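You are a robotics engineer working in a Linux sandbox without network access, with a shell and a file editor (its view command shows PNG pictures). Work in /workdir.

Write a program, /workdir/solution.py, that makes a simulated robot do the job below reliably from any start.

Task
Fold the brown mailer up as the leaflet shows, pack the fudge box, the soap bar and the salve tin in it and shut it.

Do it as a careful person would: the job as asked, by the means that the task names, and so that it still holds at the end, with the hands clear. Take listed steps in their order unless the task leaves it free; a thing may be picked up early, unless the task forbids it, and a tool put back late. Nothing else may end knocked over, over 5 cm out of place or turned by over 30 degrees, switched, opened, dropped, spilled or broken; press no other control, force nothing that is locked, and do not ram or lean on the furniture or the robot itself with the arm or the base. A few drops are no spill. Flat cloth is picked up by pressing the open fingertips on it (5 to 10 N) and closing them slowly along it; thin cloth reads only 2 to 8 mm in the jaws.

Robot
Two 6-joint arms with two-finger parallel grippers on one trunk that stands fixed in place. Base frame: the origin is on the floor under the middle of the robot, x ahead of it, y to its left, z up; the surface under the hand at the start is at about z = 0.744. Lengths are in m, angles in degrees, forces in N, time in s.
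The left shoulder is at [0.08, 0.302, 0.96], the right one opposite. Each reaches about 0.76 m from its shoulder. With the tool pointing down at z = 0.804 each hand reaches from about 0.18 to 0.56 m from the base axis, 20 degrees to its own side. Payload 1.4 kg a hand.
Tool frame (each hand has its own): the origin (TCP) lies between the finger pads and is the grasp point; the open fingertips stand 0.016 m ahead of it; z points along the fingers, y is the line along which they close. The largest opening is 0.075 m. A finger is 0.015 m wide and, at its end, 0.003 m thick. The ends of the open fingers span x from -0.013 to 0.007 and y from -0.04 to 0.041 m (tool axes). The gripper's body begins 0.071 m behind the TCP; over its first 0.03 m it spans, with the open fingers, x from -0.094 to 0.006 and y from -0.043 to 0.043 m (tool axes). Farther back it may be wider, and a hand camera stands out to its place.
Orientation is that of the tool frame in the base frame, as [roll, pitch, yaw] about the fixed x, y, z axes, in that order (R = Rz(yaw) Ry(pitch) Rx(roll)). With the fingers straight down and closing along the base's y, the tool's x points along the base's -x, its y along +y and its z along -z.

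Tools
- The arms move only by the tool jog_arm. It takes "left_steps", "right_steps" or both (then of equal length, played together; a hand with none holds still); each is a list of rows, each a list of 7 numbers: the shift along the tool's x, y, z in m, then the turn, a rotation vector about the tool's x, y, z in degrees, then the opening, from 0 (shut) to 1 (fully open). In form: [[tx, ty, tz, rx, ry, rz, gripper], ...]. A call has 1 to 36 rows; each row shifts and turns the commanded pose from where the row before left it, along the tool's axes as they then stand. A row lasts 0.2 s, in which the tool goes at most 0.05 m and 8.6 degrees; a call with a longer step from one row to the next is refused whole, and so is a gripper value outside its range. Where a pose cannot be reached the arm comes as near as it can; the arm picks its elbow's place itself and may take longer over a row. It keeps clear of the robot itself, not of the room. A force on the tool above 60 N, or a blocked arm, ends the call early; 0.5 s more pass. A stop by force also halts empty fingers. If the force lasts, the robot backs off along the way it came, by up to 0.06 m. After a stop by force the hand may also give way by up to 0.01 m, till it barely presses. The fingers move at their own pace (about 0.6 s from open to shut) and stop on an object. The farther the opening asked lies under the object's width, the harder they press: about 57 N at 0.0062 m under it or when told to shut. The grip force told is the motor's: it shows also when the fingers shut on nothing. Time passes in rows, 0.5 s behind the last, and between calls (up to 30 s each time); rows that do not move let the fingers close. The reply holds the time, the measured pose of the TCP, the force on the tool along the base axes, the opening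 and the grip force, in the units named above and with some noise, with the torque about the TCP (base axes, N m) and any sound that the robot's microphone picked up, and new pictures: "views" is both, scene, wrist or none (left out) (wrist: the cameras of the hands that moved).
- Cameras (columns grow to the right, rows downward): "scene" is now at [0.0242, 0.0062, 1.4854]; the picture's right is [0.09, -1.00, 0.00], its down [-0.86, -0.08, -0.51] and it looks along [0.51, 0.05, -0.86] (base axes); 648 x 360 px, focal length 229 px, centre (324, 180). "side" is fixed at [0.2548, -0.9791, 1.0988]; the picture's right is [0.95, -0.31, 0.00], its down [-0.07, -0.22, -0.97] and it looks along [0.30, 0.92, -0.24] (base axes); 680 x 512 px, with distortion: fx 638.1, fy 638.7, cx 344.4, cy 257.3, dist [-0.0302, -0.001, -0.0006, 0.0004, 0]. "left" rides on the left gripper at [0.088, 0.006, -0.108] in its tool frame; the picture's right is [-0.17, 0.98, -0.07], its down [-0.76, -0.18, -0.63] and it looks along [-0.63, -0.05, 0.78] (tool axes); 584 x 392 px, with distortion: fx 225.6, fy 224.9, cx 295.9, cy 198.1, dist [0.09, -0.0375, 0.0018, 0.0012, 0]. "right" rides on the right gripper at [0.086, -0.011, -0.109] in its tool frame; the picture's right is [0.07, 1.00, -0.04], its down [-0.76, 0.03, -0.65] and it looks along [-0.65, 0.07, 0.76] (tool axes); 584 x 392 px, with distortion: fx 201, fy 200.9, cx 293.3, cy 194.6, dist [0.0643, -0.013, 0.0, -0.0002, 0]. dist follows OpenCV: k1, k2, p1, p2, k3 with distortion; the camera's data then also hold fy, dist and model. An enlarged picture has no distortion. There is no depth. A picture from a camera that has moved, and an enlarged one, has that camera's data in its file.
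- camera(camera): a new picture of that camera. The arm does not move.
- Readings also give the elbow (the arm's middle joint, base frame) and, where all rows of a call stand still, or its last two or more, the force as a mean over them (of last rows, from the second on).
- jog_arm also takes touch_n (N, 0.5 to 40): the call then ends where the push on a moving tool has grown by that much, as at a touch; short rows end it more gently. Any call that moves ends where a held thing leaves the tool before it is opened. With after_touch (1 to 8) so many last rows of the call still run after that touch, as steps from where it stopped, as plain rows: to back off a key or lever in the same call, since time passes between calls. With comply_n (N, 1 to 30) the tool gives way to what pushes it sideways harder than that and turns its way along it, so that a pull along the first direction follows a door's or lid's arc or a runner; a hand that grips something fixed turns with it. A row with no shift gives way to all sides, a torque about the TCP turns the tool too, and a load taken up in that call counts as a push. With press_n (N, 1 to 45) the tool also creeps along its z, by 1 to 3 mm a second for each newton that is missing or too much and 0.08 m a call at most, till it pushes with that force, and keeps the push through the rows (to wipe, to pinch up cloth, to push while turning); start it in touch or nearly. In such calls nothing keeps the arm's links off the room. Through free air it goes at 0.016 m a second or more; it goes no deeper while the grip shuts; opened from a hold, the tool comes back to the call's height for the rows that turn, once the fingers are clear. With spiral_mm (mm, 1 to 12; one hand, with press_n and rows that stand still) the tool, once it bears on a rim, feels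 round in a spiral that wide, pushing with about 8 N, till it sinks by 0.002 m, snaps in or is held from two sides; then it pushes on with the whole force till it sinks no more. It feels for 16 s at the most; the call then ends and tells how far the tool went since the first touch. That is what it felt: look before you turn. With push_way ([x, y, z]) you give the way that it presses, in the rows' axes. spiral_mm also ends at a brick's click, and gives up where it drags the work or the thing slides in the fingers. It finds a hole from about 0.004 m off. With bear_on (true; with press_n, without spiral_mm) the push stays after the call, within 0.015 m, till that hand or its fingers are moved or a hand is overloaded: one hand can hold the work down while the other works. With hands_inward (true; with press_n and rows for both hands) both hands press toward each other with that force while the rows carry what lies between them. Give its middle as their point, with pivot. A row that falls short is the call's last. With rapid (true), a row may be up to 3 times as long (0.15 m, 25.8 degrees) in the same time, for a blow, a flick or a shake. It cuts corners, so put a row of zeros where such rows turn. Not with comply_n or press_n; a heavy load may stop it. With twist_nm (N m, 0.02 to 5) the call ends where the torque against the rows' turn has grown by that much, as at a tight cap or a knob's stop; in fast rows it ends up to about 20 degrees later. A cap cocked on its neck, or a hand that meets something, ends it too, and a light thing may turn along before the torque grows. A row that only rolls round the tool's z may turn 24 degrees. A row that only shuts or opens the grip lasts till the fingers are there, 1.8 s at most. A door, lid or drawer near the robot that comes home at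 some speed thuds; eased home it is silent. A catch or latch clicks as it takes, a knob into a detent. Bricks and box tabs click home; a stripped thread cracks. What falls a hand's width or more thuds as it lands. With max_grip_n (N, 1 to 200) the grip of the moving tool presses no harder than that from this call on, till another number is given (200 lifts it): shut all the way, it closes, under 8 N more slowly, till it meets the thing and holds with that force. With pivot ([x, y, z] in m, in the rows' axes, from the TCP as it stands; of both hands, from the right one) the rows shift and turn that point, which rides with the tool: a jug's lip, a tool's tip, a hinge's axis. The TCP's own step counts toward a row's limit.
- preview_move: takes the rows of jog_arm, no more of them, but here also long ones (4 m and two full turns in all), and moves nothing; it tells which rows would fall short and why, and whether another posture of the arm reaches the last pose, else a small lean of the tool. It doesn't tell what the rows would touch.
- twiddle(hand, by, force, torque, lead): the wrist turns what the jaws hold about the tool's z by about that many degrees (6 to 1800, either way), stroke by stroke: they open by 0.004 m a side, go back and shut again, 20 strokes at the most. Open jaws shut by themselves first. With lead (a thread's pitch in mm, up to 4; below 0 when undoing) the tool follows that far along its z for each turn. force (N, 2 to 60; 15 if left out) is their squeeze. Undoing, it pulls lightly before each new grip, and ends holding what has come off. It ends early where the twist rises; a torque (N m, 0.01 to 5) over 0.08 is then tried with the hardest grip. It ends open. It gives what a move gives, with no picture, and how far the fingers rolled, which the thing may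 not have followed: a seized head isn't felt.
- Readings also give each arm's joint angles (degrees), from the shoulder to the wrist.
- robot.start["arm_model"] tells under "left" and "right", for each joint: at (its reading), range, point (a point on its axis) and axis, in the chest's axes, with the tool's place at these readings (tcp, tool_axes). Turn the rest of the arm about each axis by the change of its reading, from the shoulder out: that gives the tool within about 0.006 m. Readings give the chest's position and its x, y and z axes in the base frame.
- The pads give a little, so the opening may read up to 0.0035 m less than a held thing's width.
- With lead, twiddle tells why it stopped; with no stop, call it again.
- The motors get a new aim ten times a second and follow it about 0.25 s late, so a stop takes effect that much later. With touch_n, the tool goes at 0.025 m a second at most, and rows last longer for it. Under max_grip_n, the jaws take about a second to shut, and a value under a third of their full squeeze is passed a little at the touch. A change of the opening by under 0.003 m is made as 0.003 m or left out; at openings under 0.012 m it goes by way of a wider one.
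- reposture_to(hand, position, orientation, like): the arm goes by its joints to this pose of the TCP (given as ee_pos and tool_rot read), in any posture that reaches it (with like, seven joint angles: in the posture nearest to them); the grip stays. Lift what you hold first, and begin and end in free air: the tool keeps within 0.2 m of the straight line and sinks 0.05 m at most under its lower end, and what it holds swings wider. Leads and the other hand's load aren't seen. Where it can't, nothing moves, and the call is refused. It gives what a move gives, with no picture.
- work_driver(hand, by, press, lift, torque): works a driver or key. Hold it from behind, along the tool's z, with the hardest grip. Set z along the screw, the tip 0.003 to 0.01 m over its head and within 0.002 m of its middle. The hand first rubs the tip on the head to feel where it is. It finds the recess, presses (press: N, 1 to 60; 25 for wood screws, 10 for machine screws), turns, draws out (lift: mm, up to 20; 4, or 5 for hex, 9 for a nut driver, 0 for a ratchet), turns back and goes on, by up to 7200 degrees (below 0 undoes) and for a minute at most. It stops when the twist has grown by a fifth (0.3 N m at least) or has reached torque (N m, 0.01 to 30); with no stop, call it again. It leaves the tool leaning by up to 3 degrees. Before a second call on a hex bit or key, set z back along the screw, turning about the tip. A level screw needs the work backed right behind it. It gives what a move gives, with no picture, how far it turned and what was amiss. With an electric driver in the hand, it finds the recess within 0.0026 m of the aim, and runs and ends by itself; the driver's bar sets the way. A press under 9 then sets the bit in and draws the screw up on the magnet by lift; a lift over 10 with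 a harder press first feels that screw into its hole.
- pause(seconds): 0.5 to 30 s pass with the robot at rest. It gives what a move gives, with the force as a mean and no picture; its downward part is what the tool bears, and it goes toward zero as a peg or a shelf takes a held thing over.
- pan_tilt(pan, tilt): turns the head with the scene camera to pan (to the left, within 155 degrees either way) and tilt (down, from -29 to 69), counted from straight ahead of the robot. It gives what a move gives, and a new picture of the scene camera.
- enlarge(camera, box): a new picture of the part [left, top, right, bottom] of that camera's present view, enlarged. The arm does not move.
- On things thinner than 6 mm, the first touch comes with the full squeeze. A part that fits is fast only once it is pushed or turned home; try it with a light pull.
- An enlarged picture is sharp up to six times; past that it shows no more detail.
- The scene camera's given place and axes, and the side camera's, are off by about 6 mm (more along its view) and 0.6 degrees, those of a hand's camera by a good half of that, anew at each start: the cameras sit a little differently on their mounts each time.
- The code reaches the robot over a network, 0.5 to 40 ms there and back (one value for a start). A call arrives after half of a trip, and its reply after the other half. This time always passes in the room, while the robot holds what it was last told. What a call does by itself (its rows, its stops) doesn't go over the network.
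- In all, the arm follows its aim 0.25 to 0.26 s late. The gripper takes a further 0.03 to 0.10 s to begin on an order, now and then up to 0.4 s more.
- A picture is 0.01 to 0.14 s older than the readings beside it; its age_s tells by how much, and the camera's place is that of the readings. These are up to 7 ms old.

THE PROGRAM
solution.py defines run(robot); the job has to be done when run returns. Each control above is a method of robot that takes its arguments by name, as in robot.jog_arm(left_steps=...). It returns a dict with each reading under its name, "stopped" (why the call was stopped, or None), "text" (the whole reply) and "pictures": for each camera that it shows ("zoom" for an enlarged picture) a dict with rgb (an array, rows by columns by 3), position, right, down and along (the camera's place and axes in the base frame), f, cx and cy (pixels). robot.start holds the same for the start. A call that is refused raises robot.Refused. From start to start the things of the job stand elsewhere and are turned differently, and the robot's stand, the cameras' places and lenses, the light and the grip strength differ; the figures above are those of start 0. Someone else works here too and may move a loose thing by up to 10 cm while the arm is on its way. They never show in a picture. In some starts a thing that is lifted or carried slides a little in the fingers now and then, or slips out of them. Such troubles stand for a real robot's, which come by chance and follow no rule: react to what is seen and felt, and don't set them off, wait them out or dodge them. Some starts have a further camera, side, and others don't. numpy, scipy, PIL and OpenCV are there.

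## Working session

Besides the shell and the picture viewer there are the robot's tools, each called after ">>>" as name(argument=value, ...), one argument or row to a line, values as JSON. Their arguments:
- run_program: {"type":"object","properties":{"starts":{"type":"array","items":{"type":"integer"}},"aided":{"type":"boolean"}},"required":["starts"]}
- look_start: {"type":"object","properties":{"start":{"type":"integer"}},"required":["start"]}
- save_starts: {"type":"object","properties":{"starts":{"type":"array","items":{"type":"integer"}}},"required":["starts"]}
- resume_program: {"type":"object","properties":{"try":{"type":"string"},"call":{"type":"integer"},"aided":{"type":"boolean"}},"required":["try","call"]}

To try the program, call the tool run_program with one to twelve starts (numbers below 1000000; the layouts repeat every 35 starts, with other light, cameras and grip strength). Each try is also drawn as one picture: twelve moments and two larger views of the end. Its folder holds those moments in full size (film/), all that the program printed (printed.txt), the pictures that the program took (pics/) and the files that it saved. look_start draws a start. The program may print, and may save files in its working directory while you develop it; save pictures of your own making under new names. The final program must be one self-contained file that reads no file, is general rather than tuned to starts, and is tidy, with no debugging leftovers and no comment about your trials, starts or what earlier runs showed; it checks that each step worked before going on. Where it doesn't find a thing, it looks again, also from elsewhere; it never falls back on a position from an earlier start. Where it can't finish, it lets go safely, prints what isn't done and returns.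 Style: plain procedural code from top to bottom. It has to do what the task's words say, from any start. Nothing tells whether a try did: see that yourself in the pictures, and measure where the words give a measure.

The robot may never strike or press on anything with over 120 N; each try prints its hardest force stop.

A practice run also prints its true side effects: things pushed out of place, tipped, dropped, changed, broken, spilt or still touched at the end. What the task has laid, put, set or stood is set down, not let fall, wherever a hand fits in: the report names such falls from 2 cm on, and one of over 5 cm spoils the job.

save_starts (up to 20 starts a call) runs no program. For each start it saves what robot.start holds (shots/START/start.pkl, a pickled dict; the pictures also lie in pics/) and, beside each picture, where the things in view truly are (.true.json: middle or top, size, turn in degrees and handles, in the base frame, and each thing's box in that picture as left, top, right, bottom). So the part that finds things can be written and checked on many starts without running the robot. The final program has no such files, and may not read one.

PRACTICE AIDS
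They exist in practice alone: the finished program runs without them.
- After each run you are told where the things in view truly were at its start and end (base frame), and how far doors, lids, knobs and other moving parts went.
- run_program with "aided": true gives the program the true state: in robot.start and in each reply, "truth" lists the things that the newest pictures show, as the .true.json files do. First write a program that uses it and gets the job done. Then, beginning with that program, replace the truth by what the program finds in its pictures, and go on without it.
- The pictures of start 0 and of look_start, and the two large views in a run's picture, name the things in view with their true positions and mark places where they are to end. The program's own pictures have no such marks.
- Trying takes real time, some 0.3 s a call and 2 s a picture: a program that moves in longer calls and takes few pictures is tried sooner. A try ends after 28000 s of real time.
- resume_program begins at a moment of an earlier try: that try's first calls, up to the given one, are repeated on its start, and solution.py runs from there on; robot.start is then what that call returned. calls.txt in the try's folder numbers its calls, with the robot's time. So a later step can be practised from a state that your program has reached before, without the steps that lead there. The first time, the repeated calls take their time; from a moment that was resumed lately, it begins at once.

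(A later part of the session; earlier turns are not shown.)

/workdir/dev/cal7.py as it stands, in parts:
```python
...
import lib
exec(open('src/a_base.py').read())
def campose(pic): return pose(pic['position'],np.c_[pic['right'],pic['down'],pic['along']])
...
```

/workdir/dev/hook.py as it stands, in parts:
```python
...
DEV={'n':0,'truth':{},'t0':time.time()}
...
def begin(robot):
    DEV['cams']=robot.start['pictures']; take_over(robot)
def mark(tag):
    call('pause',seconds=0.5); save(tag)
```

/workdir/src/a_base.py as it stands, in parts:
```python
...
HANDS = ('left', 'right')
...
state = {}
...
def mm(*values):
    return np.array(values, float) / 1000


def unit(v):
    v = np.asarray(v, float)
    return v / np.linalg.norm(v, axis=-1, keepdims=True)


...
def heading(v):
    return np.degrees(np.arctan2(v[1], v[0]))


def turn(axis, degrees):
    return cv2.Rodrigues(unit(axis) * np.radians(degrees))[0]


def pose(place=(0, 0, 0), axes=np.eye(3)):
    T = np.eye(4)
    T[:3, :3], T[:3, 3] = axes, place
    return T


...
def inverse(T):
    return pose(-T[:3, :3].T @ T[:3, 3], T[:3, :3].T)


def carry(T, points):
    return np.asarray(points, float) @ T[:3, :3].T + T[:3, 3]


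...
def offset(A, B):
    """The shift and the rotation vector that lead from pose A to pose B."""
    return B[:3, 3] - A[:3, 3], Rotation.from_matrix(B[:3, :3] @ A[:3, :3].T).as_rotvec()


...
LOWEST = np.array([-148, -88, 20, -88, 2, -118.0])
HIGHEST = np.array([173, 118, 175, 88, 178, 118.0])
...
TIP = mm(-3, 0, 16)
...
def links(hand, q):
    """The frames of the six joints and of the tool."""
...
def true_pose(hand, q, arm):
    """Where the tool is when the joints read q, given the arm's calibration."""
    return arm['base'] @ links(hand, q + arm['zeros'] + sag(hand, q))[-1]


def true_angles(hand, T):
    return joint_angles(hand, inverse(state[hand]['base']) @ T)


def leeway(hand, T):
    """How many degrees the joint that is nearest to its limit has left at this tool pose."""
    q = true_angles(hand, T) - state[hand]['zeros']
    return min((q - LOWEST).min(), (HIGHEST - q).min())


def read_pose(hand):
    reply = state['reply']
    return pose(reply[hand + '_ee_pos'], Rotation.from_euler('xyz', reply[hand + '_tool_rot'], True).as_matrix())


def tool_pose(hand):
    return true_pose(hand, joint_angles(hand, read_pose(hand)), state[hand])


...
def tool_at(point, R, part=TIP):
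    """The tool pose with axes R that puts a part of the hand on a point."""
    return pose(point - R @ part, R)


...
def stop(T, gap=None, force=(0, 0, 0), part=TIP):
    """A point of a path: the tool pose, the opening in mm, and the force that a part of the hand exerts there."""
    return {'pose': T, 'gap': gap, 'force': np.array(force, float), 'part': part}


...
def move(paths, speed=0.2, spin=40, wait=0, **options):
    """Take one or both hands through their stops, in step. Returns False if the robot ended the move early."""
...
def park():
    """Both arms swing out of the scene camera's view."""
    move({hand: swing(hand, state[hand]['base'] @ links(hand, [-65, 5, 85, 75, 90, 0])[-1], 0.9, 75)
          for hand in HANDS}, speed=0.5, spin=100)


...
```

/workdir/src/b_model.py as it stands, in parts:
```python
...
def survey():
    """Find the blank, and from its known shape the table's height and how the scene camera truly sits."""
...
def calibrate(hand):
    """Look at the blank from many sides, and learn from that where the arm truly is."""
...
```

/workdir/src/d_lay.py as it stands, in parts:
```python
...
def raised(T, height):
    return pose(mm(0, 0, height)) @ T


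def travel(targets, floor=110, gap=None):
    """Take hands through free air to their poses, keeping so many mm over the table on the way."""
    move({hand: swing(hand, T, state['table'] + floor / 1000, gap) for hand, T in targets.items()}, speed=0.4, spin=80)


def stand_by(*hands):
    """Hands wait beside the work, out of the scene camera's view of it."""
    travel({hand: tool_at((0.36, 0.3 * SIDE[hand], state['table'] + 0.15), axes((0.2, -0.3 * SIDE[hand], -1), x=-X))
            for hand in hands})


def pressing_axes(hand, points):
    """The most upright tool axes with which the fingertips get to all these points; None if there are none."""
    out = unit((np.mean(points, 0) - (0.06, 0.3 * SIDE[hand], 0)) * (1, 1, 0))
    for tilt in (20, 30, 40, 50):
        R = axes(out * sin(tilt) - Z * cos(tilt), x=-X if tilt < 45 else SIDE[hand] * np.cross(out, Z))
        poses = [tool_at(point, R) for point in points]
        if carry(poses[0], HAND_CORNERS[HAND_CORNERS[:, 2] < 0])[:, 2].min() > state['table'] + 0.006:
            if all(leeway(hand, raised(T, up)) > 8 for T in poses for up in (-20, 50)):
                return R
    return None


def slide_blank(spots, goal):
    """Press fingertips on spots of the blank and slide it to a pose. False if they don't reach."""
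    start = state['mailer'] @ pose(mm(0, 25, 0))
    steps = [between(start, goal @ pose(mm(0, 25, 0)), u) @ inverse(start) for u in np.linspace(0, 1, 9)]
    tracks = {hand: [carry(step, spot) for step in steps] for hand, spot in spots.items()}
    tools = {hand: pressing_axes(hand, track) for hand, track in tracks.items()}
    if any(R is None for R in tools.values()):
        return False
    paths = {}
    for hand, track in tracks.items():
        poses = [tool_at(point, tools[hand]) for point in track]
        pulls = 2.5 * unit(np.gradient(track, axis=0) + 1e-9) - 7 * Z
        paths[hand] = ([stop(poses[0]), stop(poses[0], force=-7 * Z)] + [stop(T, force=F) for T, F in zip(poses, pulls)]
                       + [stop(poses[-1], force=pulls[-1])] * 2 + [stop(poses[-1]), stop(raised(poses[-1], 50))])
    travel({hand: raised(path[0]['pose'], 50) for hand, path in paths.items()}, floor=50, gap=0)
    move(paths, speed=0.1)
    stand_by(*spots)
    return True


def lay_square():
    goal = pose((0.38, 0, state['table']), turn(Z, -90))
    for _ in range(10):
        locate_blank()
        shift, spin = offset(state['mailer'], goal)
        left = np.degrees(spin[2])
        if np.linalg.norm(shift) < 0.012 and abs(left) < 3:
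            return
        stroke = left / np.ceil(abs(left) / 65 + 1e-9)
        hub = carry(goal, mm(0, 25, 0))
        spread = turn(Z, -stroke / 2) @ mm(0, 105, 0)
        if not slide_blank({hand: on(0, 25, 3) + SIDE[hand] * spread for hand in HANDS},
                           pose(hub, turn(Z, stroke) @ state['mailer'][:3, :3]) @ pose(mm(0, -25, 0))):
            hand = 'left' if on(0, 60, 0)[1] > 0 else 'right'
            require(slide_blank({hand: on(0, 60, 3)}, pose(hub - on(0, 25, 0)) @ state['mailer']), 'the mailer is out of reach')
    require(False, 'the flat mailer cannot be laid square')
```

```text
truly, parts that move: brown mailer front wall turns from 90 (shut) to 0 (open) degrees: 0 at the start, 0 to 0.1 on the way, 0.1 at the end; brown mailer left lid wing turns from 90 (shut) to 0 (open) degrees: 0 at the start, 0 to 0.1 on the way, 0.1 at the end; brown mailer left front ear turns from 90 (shut) to 0 (open) degrees: -0 at the start, -0 to 0.2 on the way, 0.2 at the end; brown mailer left back ear turns from 90 (shut) to 0 (open) degrees: 0 at the start, 0 to 0.2 on the way, 0.2 at the end; brown mailer right front ear turns from 90 (shut) to 0 (open) degrees: -0 at the start, -0 to -0 on the way, 0 at the end; brown mailer left inner wall turns from 90 (shut) to 0 (open) degrees: 0 at the start, 0 to 0 on the way, 0 at the end; brown mailer left outer wall turns from 90 (shut) to 0 (open) degrees: -0 at the start, -0 to -0 on the way, 0 at the end; brown mailer left wall top turns from 90 (shut) to 0 (open) degrees: -0 at the start, -0 to -0 on the way, -0 at the end
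MU [0.76, -78, 0.5, 'f', 0.38, 0.97]

start 16: the program ran to its end; ended at 25 s after 18 calls; force stops 0; side effects: none; picture: runs/022_start16/film.png
truly, at the start (base frame, m): brown mailer middle [0.422, 0.034, 0.741], turned -159.0 degrees; fudge box middle [0.433, 0.453, 0.749], turned -133.0 degrees; brown mailer inside top [0.424, 0.03, 0.742], turned -159.0 degrees; soap bar middle [0.362, 0.304, 0.749], turned 94.0 degrees; salve tin middle [0.347, -0.277, 0.749], turned 31.0 degrees; brown mailer right wall top middle [0.267, -0.027, 0.741], turned to -0.0 degrees (shut 90.0, open 0.0); brown mailer right inner wall middle [0.234, -0.04, 0.741], turned to -0.0 degrees (shut 90.0, open 0.0); brown mailer right outer wall middle [0.3, -0.014, 0.741], turned to -0.0 degrees (shut 90.0, open 0.0); brown mailer right back ear middle [0.342, -0.094, 0.741], turned to 0.0 degrees (shut 90.0, open 0.0); brown mailer right front ear middle [0.277, 0.074, 0.741], turned to -0.0 degrees (shut 90.0, open 0.0); brown mailer right lid wing middle [0.385, -0.176, 0.741], turned to 0.0 degrees (shut 90.0, open 0.0); brown mailer front wall middle [0.389, 0.119, 0.741], turned to 0.0 degrees (shut 90.0, open 0.0); brown mailer back wall middle [0.456, -0.051, 0.741], turned to -0.0 degrees (shut 90.0, open 0.0); brown mailer lid middle [0.489, -0.135, 0.741], turned to -0.0 degrees (shut 90.0, open 0.0); brown mailer left front ear middle [0.502, 0.162, 0.741], turned to -0.0 degrees (shut 90.0, open 0.0); brown mailer tuck flap middle [0.52, -0.215, 0.741], turned to -0.0 degrees (shut 90.0, open 0.0)
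truly, at the end (base frame, m): brown mailer middle [0.426, 0.058, 0.741], turned -160.0 degrees; fudge box middle [0.433, 0.453, 0.749], turned -133.0 degrees; brown mailer inside top [0.428, 0.054, 0.742], turned -160.0 degrees; soap bar middle [0.362, 0.304, 0.749], turned 94.0 degrees; salve tin middle [0.347, -0.277, 0.749], turned 31.0 degrees; brown mailer right front ear middle [0.282, 0.102, 0.741], turned to 0.0 degrees (shut 90.0, open 0.0); brown mailer front wall middle [0.396, 0.144, 0.741], turned to 0.0 degrees (shut 90.0, open 0.0); brown mailer right outer wall middle [0.303, 0.014, 0.741], turned to 0.0 degrees (shut 90.0, open 0.0); brown mailer right wall top middle [0.269, 0.002, 0.741], turned to -0.0 degrees (shut 90.0, open 0.0); brown mailer right inner wall middle [0.236, -0.01, 0.741], turned to 0.0 degrees (shut 90.0, open 0.0); brown mailer left front ear middle [0.51, 0.183, 0.741], turned to 0.1 degrees (shut 90.0, open 0.0); brown mailer right back ear middle [0.342, -0.068, 0.741], turned to 0.1 degrees (shut 90.0, open 0.0); brown mailer back wall middle [0.457, -0.029, 0.741], turned to 0.0 degrees (shut 90.0, open 0.0); brown mailer left outer wall middle [0.55, 0.102, 0.741], turned to 0.0 degrees (shut 90.0, open 0.0); brown mailer left wall top middle [0.583, 0.114, 0.741], turned to 0.0 degrees (shut 90.0, open 0.0); brown mailer left back ear middle [0.571, 0.014, 0.741], turned to 0.1 degrees (shut 90.0, open 0.0)
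truly, parts that move: brown mailer right wall top turns from 90 (shut) to 0 (open) degrees: -0 at the start, -0 to -0 on the way, -0 at the end; brown mailer right inner wall turns from 90 (shut) to 0 (open) degrees: -0 at the start, -0 to -0 on the way, 0 at the end; brown mailer right outer wall turns from 90 (shut) to 0 (open) degrees: -0 at the start, -0 to -0 on the way, 0 at the end; brown mailer right back ear turns from 90 (shut) to 0 (open) degrees: 0 at the start, 0 to 0.1 on the way, 0.1 at the end; brown mailer right front ear turns from 90 (shut) to 0 (open) degrees: -0 at the start, -0 to -0 on the way, 0 at the end; brown mailer right lid wing turns from 90 (shut) to 0 (open) degrees: 0 at the start, 0 to 0 on the way, 0 at the end; brown mailer front wall turns from 90 (shut) to 0 (open) degrees: 0 at the start, 0 to 0.1 on the way, 0 at the end; brown mailer back wall turns from 90 (shut) to 0 (open) degrees: -0 at the start, -0 to -0 on the way, 0 at the end
MU [0.75, -50, 0.55, 'f', 1.05, -2.51]

start 21: the program ran to its end; ended at 17 s after 14 calls; force stops 0; side effects: none; picture: runs/022_start21/film.png
truly, at the start (base frame, m): brown mailer middle [0.35, 0.004, 0.747], turned -20.0 degrees; fudge box middle [0.211, 0.454, 0.755], turned 101.0 degrees; brown mailer inside top [0.352, 0.008, 0.748], turned -20.0 degrees; soap bar middle [0.352, 0.498, 0.756], turned 28.0 degrees; salve tin middle [0.279, -0.23, 0.755], turned -153.0 degrees; brown mailer left outer wall middle [0.228, 0.05, 0.747], turned to -0.0 degrees (shut 90.0, open 0.0); brown mailer left front ear middle [0.205, -0.038, 0.747], turned to -0.0 degrees (shut 90.0, open 0.0); brown mailer left wall top middle [0.194, 0.063, 0.747], turned to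 -0.0 degrees (shut 90.0, open 0.0); brown mailer front wall middle [0.319, -0.081, 0.747], turned to 0.0 degrees (shut 90.0, open 0.0); brown mailer left lid wing middle [0.31, 0.214, 0.747], turned to 0.0 degrees (shut 90.0, open 0.0); brown mailer tuck flap middle [0.444, 0.255, 0.747], turned to -0.0 degrees (shut 90.0, open 0.0); brown mailer left inner wall middle [0.161, 0.075, 0.747], turned to -0.0 degrees (shut 90.0, open 0.0); brown mailer left back ear middle [0.268, 0.131, 0.747], turned to 0.0 degrees (shut 90.0, open 0.0); brown mailer back wall middle [0.382, 0.09, 0.747], turned to -0.0 degrees (shut 90.0, open 0.0); brown mailer lid middle [0.414, 0.174, 0.747], turned to -0.0 degrees (shut 90.0, open 0.0); brown mailer right front ear middle [0.433, -0.122, 0.747], turned to -0.0 degrees (shut 90.0, open 0.0)
truly, at the end (base frame, m): brown mailer middle [0.35, 0.019, 0.747], turned -21.0 degrees; fudge box middle [0.211, 0.454, 0.755], turned 101.0 degrees; brown mailer inside top [0.351, 0.023, 0.748], turned -21.0 degrees; soap bar middle [0.352, 0.498, 0.756], turned 28.0 degrees; salve tin middle [0.279, -0.23, 0.755], turned -153.0 degrees; brown mailer back wall middle [0.383, 0.104, 0.747], turned to 0.0 degrees (shut 90.0, open 0.0); brown mailer left back ear middle [0.27, 0.147, 0.747], turned to 0.1 degrees (shut 90.0, open 0.0); brown mailer left outer wall middle [0.228, 0.066, 0.747], turned to 0.0 degrees (shut 90.0, open 0.0); brown mailer lid middle [0.416, 0.188, 0.747], turned to -0.0 degrees (shut 90.0, open 0.0); brown mailer left lid wing middle [0.313, 0.229, 0.747], turned to 0.0 degrees (shut 90.0, open 0.0); brown mailer left wall top middle [0.194, 0.079, 0.747], turned to -0.0 degrees (shut 90.0, open 0.0); brown mailer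 front wall middle [0.317, -0.066, 0.747], turned to 0.1 degrees (shut 90.0, open 0.0); brown mailer right back ear middle [0.496, 0.059, 0.747], turned to 0.1 degrees (shut 90.0, open 0.0); brown mailer left front ear middle [0.204, -0.021, 0.747], turned to 0.0 degrees (shut 90.0, open 0.0); brown mailer left inner wall middle [0.162, 0.092, 0.747], turned to -0.0 degrees (shut 90.0, open 0.0); brown mailer right outer wall middle [0.472, -0.029, 0.747], turned to 0.1 degrees (shut 90.0, open 0.0)
truly, parts that move: brown mailer left outer wall turns from 90 (shut) to 0 (open) degrees: -0 at the start, -0 to -0 on the way, 0 at the end; brown mailer left front ear turns from 90 (shut) to 0 (open) degrees: -0 at the start, -0 to -0 on the way, 0 at the end; brown mailer left wall top turns from 90 (shut) to 0 (open) degrees: -0 at the start, -0 to -0 on the way, -0 at the end; brown mailer front wall turns from 90 (shut) to 0 (open) degrees: 0 at the start, 0 to 0.1 on the way, 0.1 at the end; brown mailer left lid wing turns from 90 (shut) to 0 (open) degrees: 0 at the start, 0 to 0 on the way, 0 at the end; brown mailer tuck flap turns from 90 (shut) to 0 (open) degrees: -0 at the start, -0 to -0 on the way, -0 at the end; brown mailer left inner wall turns from 90 (shut) to 0 (open) degrees: -0 at the start, -0 to -0 on the way, -0 at the end; brown mailer left back ear turns from 90 (shut) to 0 (open) degrees: 0 at the start, 0 to 0.1 on the way, 0.1 at the end
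MU [0.95, -6, 0.59]

start 22: the program ran to its end; ended at 25 s after 18 calls; force stops 0; side effects: none; picture: runs/022_start22/film.png
truly, at the start (base frame, m): brown mailer middle [0.429, -0.048, 0.733], turned 60.0 degrees; fudge box middle [0.386, 0.473, 0.742], turned 120.0 degrees; brown mailer inside top [0.426, -0.046, 0.734], turned 60.0 degrees; soap bar middle [0.32, 0.276, 0.741], turned -49.0 degrees; salve tin middle [0.387, -0.388, 0.741], turned 167.0 degrees; brown mailer right lid wing middle [0.328, 0.14, 0.733], turned to 0.0 degrees (shut 90.0, open 0.0); brown mailer right back ear middle [0.413, 0.102, 0.733], turned to 0.0 degrees (shut 90.0, open 0.0); brown mailer lid middle [0.273, 0.044, 0.733], turned to -0.0 degrees (shut 90.0, open 0.0); brown mailer back wall middle [0.35, -0.002, 0.733], turned to -0.0 degrees (shut 90.0, open 0.0); brown mailer right wall top middle [0.513, 0.096, 0.733], turned to 0.0 degrees (shut 90.0, open 0.0); brown mailer right outer wall middle [0.495, 0.065, 0.733], turned to -0.0 degrees (shut 90.0, open 0.0); brown mailer right inner wall middle [0.531, 0.126, 0.733], turned to 0.0 degrees (shut 90.0, open 0.0); brown mailer tuck flap middle [0.198, 0.087, 0.733], turned to -0.0 degrees (shut 90.0, open 0.0); brown mailer left back ear middle [0.29, -0.107, 0.733], turned to 0.0 degrees (shut 90.0, open 0.0); brown mailer left lid wing middle [0.216, -0.052, 0.733], turned to 0.0 degrees (shut 90.0, open 0.0); brown mailer left outer wall middle [0.363, -0.161, 0.733], turned to -0.0 degrees (shut 90.0, open 0.0)
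truly, at the end (base frame, m): brown mailer middle [0.4, 0.009, 0.733], turned 63.0 degrees; fudge box middle [0.386, 0.473, 0.742], turned 120.0 degrees; brown mailer inside top [0.397, 0.011, 0.734], turned 63.0 degrees; soap bar middle [0.325, 0.285, 0.741], turned -40.0 degrees; salve tin middle [0.387, -0.388, 0.741], turned 167.0 degrees; brown mailer left front ear middle [0.426, -0.14, 0.733], turned to 0.0 degrees (shut 90.0, open 0.0); brown mailer left inner wall middle [0.309, -0.171, 0.733], turned to 0.0 degrees (shut 90.0, open 0.0); brown mailer left wall top middle [0.325, -0.14, 0.733], turned to 0.0 degrees (shut 90.0, open 0.0); brown mailer left outer wall middle [0.341, -0.108, 0.733], turned to -0.0 degrees (shut 90.0, open 0.0); brown mailer front wall middle [0.481, -0.032, 0.733], turned to -0.0 degrees (shut 90.0, open 0.0); brown mailer left back ear middle [0.265, -0.058, 0.733], turned to 0.0 degrees (shut 90.0, open 0.0); leaflet middle [0.763, -0.281, 0.864], turned -92.0 degrees; brown mailer back wall middle [0.318, 0.051, 0.733], turned to 0.0 degrees (shut 90.0, open 0.0); brown mailer left lid wing middle [0.188, -0.007, 0.733], turned to 0.0 degrees (shut 90.0, open 0.0); brown mailer right front ear middle [0.535, 0.077, 0.733], turned to 0.0 degrees (shut 90.0, open 0.0); brown mailer right outer wall middle [0.459, 0.126, 0.733], turned to -0.0 degrees (shut 90.0, open 0.0)
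truly, parts that move: brown mailer right lid wing turns from 90 (shut) to 0 (open) degrees: 0 at the start, 0 to 0 on the way, 0 at the end; brown mailer right back ear turns from 90 (shut) to 0 (open) degrees: 0 at the start, 0 to 0 on the way, 0 at the end; brown mailer lid turns from 90 (shut) to 0 (open) degrees: -0 at the start, -0 to -0 on the way, -0 at the end; brown mailer back wall turns from 90 (shut) to 0 (open) degrees: -0 at the start, -0 to -0 on the way, 0 at the end; brown mailer right wall top turns from 90 (shut) to 0 (open) degrees: 0 at the start, 0 to 0 on the way, 0 at the end; brown mailer right outer wall turns from 90 (shut) to 0 (open) degrees: -0 at the start, -0 to -0 on the way, -0 at the end; brown mailer right inner wall turns from 90 (shut) to 0 (open) degrees: 0 at the start, 0 to 0 on the way, 0 at the end; brown mailer tuck flap turns from 90 (shut) to 0 (open) degrees: -0 at the start, -0 to -0 on the way, -0 at the end
MU [0.49, 94, 0.2, 'f', 0.72, 0.92]

start 27: the program crashed; ended at 11 s after 11 calls; force stops 0; side effects: farm box is still touched; picture: runs/022_start27/film.png
truly, at the start (base frame, m): brown mailer middle [0.279, -0.008, 0.745], turned -85.0 degrees; fudge box middle [0.505, 0.252, 0.754], turned -103.0 degrees; brown mailer inside top [0.283, -0.008, 0.746], turned -85.0 degrees; soap bar middle [0.335, 0.347, 0.754], turned 103.0 degrees; salve tin middle [0.235, -0.309, 0.753], turned 169.0 degrees; brown mailer right outer wall middle [0.29, -0.139, 0.745], turned to -0.0 degrees (shut 90.0, open 0.0); brown mailer right back ear middle [0.379, -0.122, 0.745], turned to 0.0 degrees (shut 90.0, open 0.0); brown mailer right wall top middle [0.293, -0.175, 0.745], turned to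 0.0 degrees (shut 90.0, open 0.0); brown mailer back wall middle [0.371, -0.001, 0.745], turned to -0.0 degrees (shut 90.0, open 0.0); brown mailer right inner wall middle [0.296, -0.21, 0.745], turned to 0.0 degrees (shut 90.0, open 0.0); brown mailer right front ear middle [0.2, -0.137, 0.745], turned to -0.0 degrees (shut 90.0, open 0.0); brown mailer left wall top middle [0.265, 0.158, 0.745], turned to 0.0 degrees (shut 90.0, open 0.0); brown mailer left outer wall middle [0.268, 0.122, 0.745], turned to -0.0 degrees (shut 90.0, open 0.0); brown mailer left inner wall middle [0.263, 0.193, 0.745], turned to 0.0 degrees (shut 90.0, open 0.0); brown mailer left back ear middle [0.359, 0.12, 0.745], turned to 0.0 degrees (shut 90.0, open 0.0); brown mailer right lid wing middle [0.47, -0.104, 0.745], turned to 0.0 degrees (shut 90.0, open 0.0)
truly, at the end (base frame, m): brown mailer middle [0.279, -0.008, 0.745], turned -85.0 degrees; fudge box middle [0.505, 0.252, 0.754], turned -103.0 degrees; brown mailer inside top [0.283, -0.008, 0.746], turned -85.0 degrees; soap bar middle [0.335, 0.347, 0.754], turned 103.0 degrees; salve tin middle [0.235, -0.309, 0.753], turned 169.0 degrees; brown mailer back wall middle [0.371, -0.001, 0.745], turned to 0.0 degrees (shut 90.0, open 0.0); brown mailer front wall middle [0.188, -0.016, 0.745], turned to 0.0 degrees (shut 90.0, open 0.0); brown mailer right outer wall middle [0.29, -0.139, 0.745], turned to 0.0 degrees (shut 90.0, open 0.0); brown mailer right back ear middle [0.379, -0.122, 0.745], turned to 0.0 degrees (shut 90.0, open 0.0); brown mailer left outer wall middle [0.268, 0.122, 0.745], turned to 0.0 degrees (shut 90.0, open 0.0); brown mailer left back ear middle [0.359, 0.12, 0.745], turned to 0.0 degrees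 (shut 90.0, open 0.0); brown mailer right wall top middle [0.293, -0.175, 0.745], turned to -0.0 degrees (shut 90.0, open 0.0); brown mailer right front ear middle [0.2, -0.137, 0.745], turned to 0.0 degrees (shut 90.0, open 0.0); brown mailer lid middle [0.46, 0.007, 0.745], turned to -0.0 degrees (shut 90.0, open 0.0); brown mailer left front ear middle [0.179, 0.105, 0.745], turned to 0.0 degrees (shut 90.0, open 0.0); brown mailer left wall top middle [0.265, 0.158, 0.745], turned to -0.0 degrees (shut 90.0, open 0.0)
truly, parts that move: brown mailer right outer wall turns from 90 (shut) to 0 (open) degrees: -0 at the start, -0 to -0 on the way, 0 at the end; brown mailer right back ear turns from 90 (shut) to 0 (open) degrees: 0 at the start, 0 to 0 on the way, 0 at the end; brown mailer right wall top turns from 90 (shut) to 0 (open) degrees: 0 at the start, 0 to 0 on the way, -0 at the end; brown mailer back wall turns from 90 (shut) to 0 (open) degrees: -0 at the start, -0 to -0 on the way, 0 at the end; brown mailer right inner wall turns from 90 (shut) to 0 (open) degrees: 0 at the start, 0 to 0 on the way, 0 at the end; brown mailer right front ear turns from 90 (shut) to 0 (open) degrees: -0 at the start, -0 to -0 on the way, 0 at the end; brown mailer left wall top turns from 90 (shut) to 0 (open) degrees: 0 at the start, 0 to 0 on the way, -0 at the end; brown mailer left outer wall turns from 90 (shut) to 0 (open) degrees: -0 at the start, -0 to -0 on the way, 0 at the end
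11 NOTE ["right hand out of reach, approached as far as the arm can: row 8 (row 8: the arm would meet the robot's body; short by 0.024 m and 4.0 degrees)"] None
Traceback (most recent call last):
  File "solution.py", line 13, in run
    move({h:[stop(A),stop(A,force=-15*Z),stop(pose(-0.04*SIDE[h]*Y)@A,force=-15*Z-12*SIDE[h]*Y)]},speed=0.05,wait=0.6); mu()
                                                                                                                        ~~^^
  File "solution.py", line 11, in mu
    F=state['reply'][h+'_mean force']; out.append(round(float(np.hypot(*F[:2])/F[2]),2))
      ~~~~~~~~~~~~~~^^^^^^^^^^^^^^^^^
KeyError: 'right_mean force'

start 28: the program ran to its end; ended at 24 s after 18 calls; force stops 0; side effects: none; picture: runs/022_start28/film.png
truly, at the start (base frame, m): brown mailer middle [0.455, -0.214, 0.734], turned 149.0 degrees; fudge box middle [0.44, 0.283, 0.743], turned 81.0 degrees; brown mailer inside top [0.453, -0.218, 0.736], turned 149.0 degrees; soap bar middle [0.551, 0.169, 0.742], turned 69.0 degrees; salve tin middle [0.472, -0.636, 0.742], turned -151.0 degrees; brown mailer right lid wing middle [0.266, -0.311, 0.734], turned to 0.0 degrees (shut 90.0, open 0.0); brown mailer right back ear middle [0.305, -0.228, 0.734], turned to -0.0 degrees (shut 90.0, open 0.0); brown mailer back wall middle [0.408, -0.292, 0.734], turned to -0.0 degrees (shut 90.0, open 0.0); brown mailer lid middle [0.361, -0.369, 0.734], turned to -0.0 degrees (shut 90.0, open 0.0); brown mailer right outer wall middle [0.344, -0.146, 0.734], turned to -0.0 degrees (shut 90.0, open 0.0); brown mailer tuck flap middle [0.316, -0.443, 0.734], turned to -0.0 degrees (shut 90.0, open 0.0); brown mailer right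 wall top middle [0.313, -0.127, 0.734], turned to -0.0 degrees (shut 90.0, open 0.0); brown mailer right inner wall middle [0.283, -0.109, 0.734], turned to -0.0 degrees (shut 90.0, open 0.0); brown mailer left lid wing middle [0.455, -0.428, 0.734], turned to 0.0 degrees (shut 90.0, open 0.0); brown mailer left back ear middle [0.512, -0.354, 0.734], turned to 0.0 degrees (shut 90.0, open 0.0); brown mailer right front ear middle [0.399, -0.074, 0.734], turned to -0.0 degrees (shut 90.0, open 0.0)
truly, at the end (base frame, m): brown mailer middle [0.448, -0.261, 0.734], turned 151.0 degrees; fudge box middle [0.44, 0.283, 0.743], turned 81.0 degrees; brown mailer inside top [0.446, -0.265, 0.736], turned 151.0 degrees; soap bar middle [0.551, 0.169, 0.742], turned 69.0 degrees; salve tin middle [0.472, -0.636, 0.742], turned -151.0 degrees; brown mailer left lid wing middle [0.456, -0.474, 0.734], turned to 0.0 degrees (shut 90.0, open 0.0); brown mailer tuck flap middle [0.318, -0.495, 0.734], turned to 0.0 degrees (shut 90.0, open 0.0); brown mailer left back ear middle [0.51, -0.399, 0.734], turned to 0.1 degrees (shut 90.0, open 0.0); brown mailer lid middle [0.36, -0.42, 0.734], turned to 0.0 degrees (shut 90.0, open 0.0); brown mailer back wall middle [0.403, -0.341, 0.734], turned to -0.0 degrees (shut 90.0, open 0.0); brown mailer left wall top middle [0.594, -0.342, 0.734], turned to -0.0 degrees (shut 90.0, open 0.0); brown mailer left inner wall middle [0.624, -0.36, 0.734], turned to -0.0 degrees (shut 90.0, open 0.0); brown mailer left outer wall middle [0.562, -0.325, 0.734], turned to 0.0 degrees (shut 90.0, open 0.0); brown mailer right lid wing middle [0.262, -0.366, 0.734], turned to 0.0 degrees (shut 90.0, open 0.0); leaflet middle [0.815, -0.522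, 0.865], turned -102.0 degrees; brown mailer right back ear middle [0.298, -0.281, 0.734], turned to 0.0 degrees (shut 90.0, open 0.0)
truly, parts that move: brown mailer right lid wing turns from 90 (shut) to 0 (open) degrees: 0 at the start, 0 to 0 on the way, 0 at the end; brown mailer right back ear turns from 90 (shut) to 0 (open) degrees: -0 at the start, -0 to -0 on the way, 0 at the end; brown mailer back wall turns from 90 (shut) to 0 (open) degrees: -0 at the start, -0 to -0 on the way, -0 at the end; brown mailer lid turns from 90 (shut) to 0 (open) degrees: -0 at the start, -0 to -0 on the way, 0 at the end; brown mailer right outer wall turns from 90 (shut) to 0 (open) degrees: -0 at the start, -0 to -0 on the way, 0 at the end; brown mailer tuck flap turns from 90 (shut) to 0 (open) degrees: -0 at the start, -0 to -0 on the way, 0 at the end; brown mailer right wall top turns from 90 (shut) to 0 (open) degrees: -0 at the start, -0 to -0 on the way, -0 at the end; brown mailer right inner wall turns from 90 (shut) to 0 (open) degrees: -0 at the start, -0 to -0 on the way, -0 at the end
MU [0.38, 68, 0.39, 'f', 1.4, 1.76]

start 33: the program ran to its end; ended at 16 s after 14 calls; force stops 0; side effects: none; picture: runs/022_start33/film.png
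truly, at the start (base frame, m): brown mailer middle [0.463, 0.003, 0.74], turned -169.0 degrees; fudge box middle [0.435, 0.192, 0.748], turned 54.0 degrees; brown mailer inside top [0.464, -0.001, 0.742], turned -169.0 degrees; soap bar middle [0.558, 0.273, 0.749], turned 29.0 degrees; salve tin middle [0.319, -0.246, 0.749], turned -82.0 degrees; brown mailer right front ear middle [0.327, 0.069, 0.74], turned to -0.0 degrees (shut 90.0, open 0.0); brown mailer front wall middle [0.446, 0.092, 0.74], turned to 0.0 degrees (shut 90.0, open 0.0); brown mailer right inner wall middle [0.265, -0.035, 0.74], turned to -0.0 degrees (shut 90.0, open 0.0); brown mailer right wall top middle [0.299, -0.028, 0.74], turned to -0.0 degrees (shut 90.0, open 0.0); brown mailer right outer wall middle [0.335, -0.022, 0.74], turned to -0.0 degrees (shut 90.0, open 0.0); brown mailer right back ear middle [0.361, -0.108, 0.74], turned to 0.0 degrees (shut 90.0, open 0.0); brown mailer left front ear middle [0.566, 0.114, 0.74], turned to -0.0 degrees (shut 90.0, open 0.0); brown mailer right lid wing middle [0.388, -0.197, 0.74], turned to 0.0 degrees (shut 90.0, open 0.0); brown mailer back wall middle [0.48, -0.087, 0.74], turned to -0.0 degrees (shut 90.0, open 0.0); brown mailer left outer wall middle [0.592, 0.027, 0.74], turned to -0.0 degrees (shut 90.0, open 0.0); brown mailer lid middle [0.497, -0.175, 0.74], turned to -0.0 degrees (shut 90.0, open 0.0)
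truly, at the end (base frame, m): brown mailer middle [0.457, -0.041, 0.74], turned -163.0 degrees; fudge box middle [0.433, 0.229, 0.748], turned 29.0 degrees; brown mailer inside top [0.458, -0.045, 0.742], turned -163.0 degrees; soap bar middle [0.558, 0.273, 0.749], turned 29.0 degrees; salve tin middle [0.319, -0.246, 0.749], turned -82.0 degrees; brown mailer back wall middle [0.484, -0.129, 0.74], turned to 0.0 degrees (shut 90.0, open 0.0); brown mailer right outer wall middle [0.332, -0.08, 0.74], turned to 0.0 degrees (shut 90.0, open 0.0); brown mailer right back ear middle [0.368, -0.164, 0.74], turned to 0.0 degrees (shut 90.0, open 0.0); brown mailer front wall middle [0.43, 0.046, 0.74], turned to 0.1 degrees (shut 90.0, open 0.0); brown mailer right wall top middle [0.298, -0.091, 0.74], turned to -0.0 degrees (shut 90.0, open 0.0); brown mailer lid middle [0.511, -0.215, 0.74], turned to -0.0 degrees (shut 90.0, open 0.0); brown mailer right front ear middle [0.314, 0.009, 0.74], turned to 0.0 degrees (shut 90.0, open 0.0); brown mailer left back ear middle [0.6, -0.091, 0.74], turned to 0.1 degrees (shut 90.0, open 0.0); brown mailer left outer wall middle [0.582, -0.002, 0.74], turned to 0.0 degrees (shut 90.0, open 0.0); brown mailer right lid wing middle [0.405, -0.248, 0.74], turned to 0.0 degrees (shut 90.0, open 0.0); brown mailer right inner wall middle [0.264, -0.102, 0.74], turned to -0.0 degrees (shut 90.0, open 0.0)
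truly, parts that move: brown mailer right front ear turns from 90 (shut) to 0 (open) degrees: -0 at the start, -0 to -0 on the way, 0 at the end; brown mailer front wall turns from 90 (shut) to 0 (open) degrees: 0 at the start, 0 to 0.1 on the way, 0.1 at the end; brown mailer right inner wall turns from 90 (shut) to 0 (open) degrees: -0 at the start, -0 to -0 on the way, -0 at the end; brown mailer right wall top turns from 90 (shut) to 0 (open) degrees: -0 at the start, -0 to -0 on the way, -0 at the end; brown mailer right outer wall turns from 90 (shut) to 0 (open) degrees: -0 at the start, -0 to -0 on the way, 0 at the end; brown mailer right back ear turns from 90 (shut) to 0 (open) degrees: 0 at the start, 0 to 0 on the way, 0 at the end; brown mailer left front ear turns from 90 (shut) to 0 (open) degrees: -0 at the start, -0 to -0 on the way, 0 at the end; brown mailer right lid wing turns from 90 (shut) to 0 (open) degrees: 0 at the start, 0 to 0 on the way, 0 at the end
MU [0.71, 73, 0.39]

start 34: the program crashed; ended at 14 s after 13 calls; force stops 0; side effects: farm box is still touched; picture: runs/022_start34/film.png
truly, at the start (base frame, m): brown mailer middle [0.324, -0.068, 0.745], turned -114.0 degrees; fudge box middle [0.53, 0.135, 0.754], turned 119.0 degrees; brown mailer inside top [0.327, -0.069, 0.747], turned -114.0 degrees; soap bar middle [0.232, 0.282, 0.754], turned 13.0 degrees; salve tin middle [0.334, -0.379, 0.754], turned 82.0 degrees; brown mailer right back ear middle [0.356, -0.215, 0.745], turned to 0.0 degrees (shut 90.0, open 0.0); brown mailer left front ear middle [0.291, 0.08, 0.745], turned to -0.0 degrees (shut 90.0, open 0.0); brown mailer right outer wall middle [0.27, -0.187, 0.745], turned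 to -0.0 degrees (shut 90.0, open 0.0); brown mailer right wall top middle [0.255, -0.22, 0.745], turned to 0.0 degrees (shut 90.0, open 0.0); brown mailer left wall top middle [0.392, 0.085, 0.745], turned to 0.0 degrees (shut 90.0, open 0.0); brown mailer left inner wall middle [0.406, 0.117, 0.745], turned to 0.0 degrees (shut 90.0, open 0.0); brown mailer left outer wall middle [0.377, 0.052, 0.745], turned to -0.0 degrees (shut 90.0, open 0.0); brown mailer right lid wing middle [0.444, -0.244, 0.745], turned to 0.0 degrees (shut 90.0, open 0.0); brown mailer back wall middle [0.407, -0.105, 0.745], turned to -0.0 degrees (shut 90.0, open 0.0); brown mailer right inner wall middle [0.241, -0.252, 0.745], turned to 0.0 degrees (shut 90.0, open 0.0); brown mailer lid middle [0.489, -0.142, 0.745], turned to -0.0 degrees (shut 90.0, open 0.0)
truly, at the end (base frame, m): brown mailer middle [0.331, -0.045, 0.745], turned -114.0 degrees; fudge box middle [0.53, 0.135, 0.754], turned 119.0 degrees; brown mailer inside top [0.335, -0.047, 0.747], turned -114.0 degrees; soap bar middle [0.232, 0.282, 0.754], turned 13.0 degrees; salve tin middle [0.334, -0.379, 0.754], turned 82.0 degrees; brown mailer back wall middle [0.415, -0.083, 0.745], turned to 0.0 degrees (shut 90.0, open 0.0); brown mailer right outer wall middle [0.278, -0.165, 0.745], turned to 0.1 degrees (shut 90.0, open 0.0); brown mailer right back ear middle [0.364, -0.193, 0.745], turned to 0.1 degrees (shut 90.0, open 0.0); brown mailer front wall middle [0.248, -0.008, 0.745], turned to 0.1 degrees (shut 90.0, open 0.0); brown mailer right wall top middle [0.263, -0.198, 0.745], turned to 0.0 degrees (shut 90.0, open 0.0); brown mailer right front ear middle [0.199, -0.119, 0.745], turned to 0.1 degrees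 (shut 90.0, open 0.0); brown mailer lid middle [0.497, -0.119, 0.745], turned to -0.0 degrees (shut 90.0, open 0.0); brown mailer left outer wall middle [0.385, 0.074, 0.745], turned to 0.1 degrees (shut 90.0, open 0.0); brown mailer left back ear middle [0.463, 0.029, 0.745], turned to 0.1 degrees (shut 90.0, open 0.0); brown mailer right lid wing middle [0.452, -0.221, 0.745], turned to 0.0 degrees (shut 90.0, open 0.0); brown mailer right inner wall middle [0.249, -0.23, 0.745], turned to 0.0 degrees (shut 90.0, open 0.0)
truly, parts that move: brown mailer right back ear turns from 90 (shut) to 0 (open) degrees: 0 at the start, 0 to 0.1 on the way, 0.1 at the end; brown mailer left front ear turns from 90 (shut) to 0 (open) degrees: -0 at the start, -0 to 0.1 on the way, 0.1 at the end; brown mailer right outer wall turns from 90 (shut) to 0 (open) degrees: -0 at the start, -0 to 0.1 on the way, 0.1 at the end; brown mailer right wall top turns from 90 (shut) to 0 (open) degrees: 0 at the start, 0 to 0 on the way, 0 at the end; brown mailer left wall top turns from 90 (shut) to 0 (open) degrees: 0 at the start, 0 to 0 on the way, -0 at the end; brown mailer left inner wall turns from 90 (shut) to 0 (open) degrees: 0 at the start, 0 to 0 on the way, 0 at the end; brown mailer left outer wall turns from 90 (shut) to 0 (open) degrees: -0 at the start, -0 to 0.1 on the way, 0.1 at the end; brown mailer right lid wing turns from 90 (shut) to 0 (open) degrees: 0 at the start, 0 to 0 on the way, 0 at the end
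13 NOTE ["right hand out of reach, approached as far as the arm can: row 6 (row 6: the arm would meet the robot's body; short by 0.007 m and 1.0 degrees)"] None
Traceback (most recent call last):
  File "solution.py", line 15, in run
    move({h:[stop(A,force=-15*Z+12*SIDE[h]*Y)]},speed=0.03,wait=0.6); mu()
                                                                      ~~^^
  File "solution.py", line 11, in mu
    F=state['reply'][h+'_mean force']; out.append(round(float(np.hypot(*F[:2])/F[2]),2))
      ~~~~~~~~~~~~~~^^^^^^^^^^^^^^^^^
KeyError: 'right_mean force'
```

```bash
cd /workdir && python3 - <<'EOF'
import re
p='src/a_base.py'; s=open(p).read()
a=s.index('def leeway'); b=s.index('def read_pose')
s=s[:a]+'''def leeway(hand, T):
    """The room that a tool pose leaves: degrees to the nearest joint limit, or mm to the robot's own stand."""
    q = true_angles(hand, T) - state[hand]['zeros']
    frames = links(hand, q)
    balls = np.r_[carry(frames[-1], mm((0, 0, 0), (88, 0, -108), (-44, 0, -75), (-44, 0, -166))), [frames[3][:3, 3]]]
    clear = 1000 * np.linalg.norm(np.maximum(balls[:, ::2] - (0.145, 0.825), 0), axis=1) - (35, 42, 62, 62, 35)
    return min((q - LOWEST).min(), (HIGHEST - q).min(), clear.min())


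'''+s[b:]
open(p,'w').write(s)
p='src/d_lay.py'; s=open(p).read()
a=s.index('    paths = {}\n'); b=s.index('def lay_square')
s=s[:a]+'''    paths = {}
    for hand, track in tracks.items():
        poses = [tool_at(point, tools[hand]) for point in track]
        pulls = 3.5 * unit(np.gradient(track, axis=0) + 1e-9) - 5 * Z
        paths[hand] = [stop(poses[0]), stop(poses[0], force=-5 * Z)] + [stop(T, force=F) for T, F in zip(poses, pulls)]
    travel({hand: raised(path[0]['pose'], 50) for hand, path in paths.items()}, floor=50, gap=0)
    move(paths, speed=0.1)
    for _ in range(2):
        lags = {hand: (track[-1] - carry(tool_pose(hand), TIP)) * (1, 1, 0) for hand, track in tracks.items()}
        move({hand: [stop(pose(lag) @ state[hand]['aim']['pose'], force=state[hand]['aim']['force'])]
              for hand, lag in lags.items()}, speed=0.05)
    lift_off(*spots)
    stand_by(*spots)
    return True


'''+s[b:]
s=s.replace('def pressing_axes','''def lift_off(*hands):
    """Hands stop pressing, where they have got to, and rise."""
    move({hand: [stop(tool_pose(hand)), stop(raised(tool_pose(hand), 50))] for hand in hands}, speed=0.12)


def pressing_axes''')
s=s.replace("pose((0.38, 0, state['table']), turn(Z, -90))","pose((0.38, -0.02, state['table']), turn(Z, -35))").replace("< 0.012 and abs(left) < 3","< 0.015 and abs(left) < 5")
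open(p,'w').write(s)
EOF
cat >> dev/hook.py <<'EOF'
_lb=locate_blank
def locate_blank():
    _lb(); M=state['mailer']; print(DEV['n'],'blank',np.round(M[:2,3]*1000),round(heading(M[:,0]),1),end=' | ')
_fa=fit_arm
def fit_arm(hand,s):
    a=_fa(hand,s); e=np.array([np.concatenate(offset(true_pose(hand,q,a),c@inverse(m@a['mount']))) for q,m,c in s]); print(hand,len(s),'rms',np.round(e.std(0)[:3]*1000,1)); return a
_lo=lift_off
def lift_off(*hands):
    DEV['tips']={h:carry(tool_pose(h),TIP) for h in hands}; _lo(*hands)
_sb=slide_blank
def slide_blank(spots,goal):
    M0=state['mailer']; r=_sb(spots,goal)
    if r: _lb(); print('slip',[round(1000*np.linalg.norm((carry(state['mailer']@inverse(M0),p)-DEV['tips'][h])[:2])) for h,p in spots.items()])
    return r
EOF
cat > solution.py <<'EOF'
exec(open('/workdir/dev/hook.py').read())
def run(robot):
    begin(robot); park(); survey()
    for h in HANDS: calibrate(h)
    mark('cal')
    lay_square()
    mark('square')
EOF
```

```text
(no output)
```

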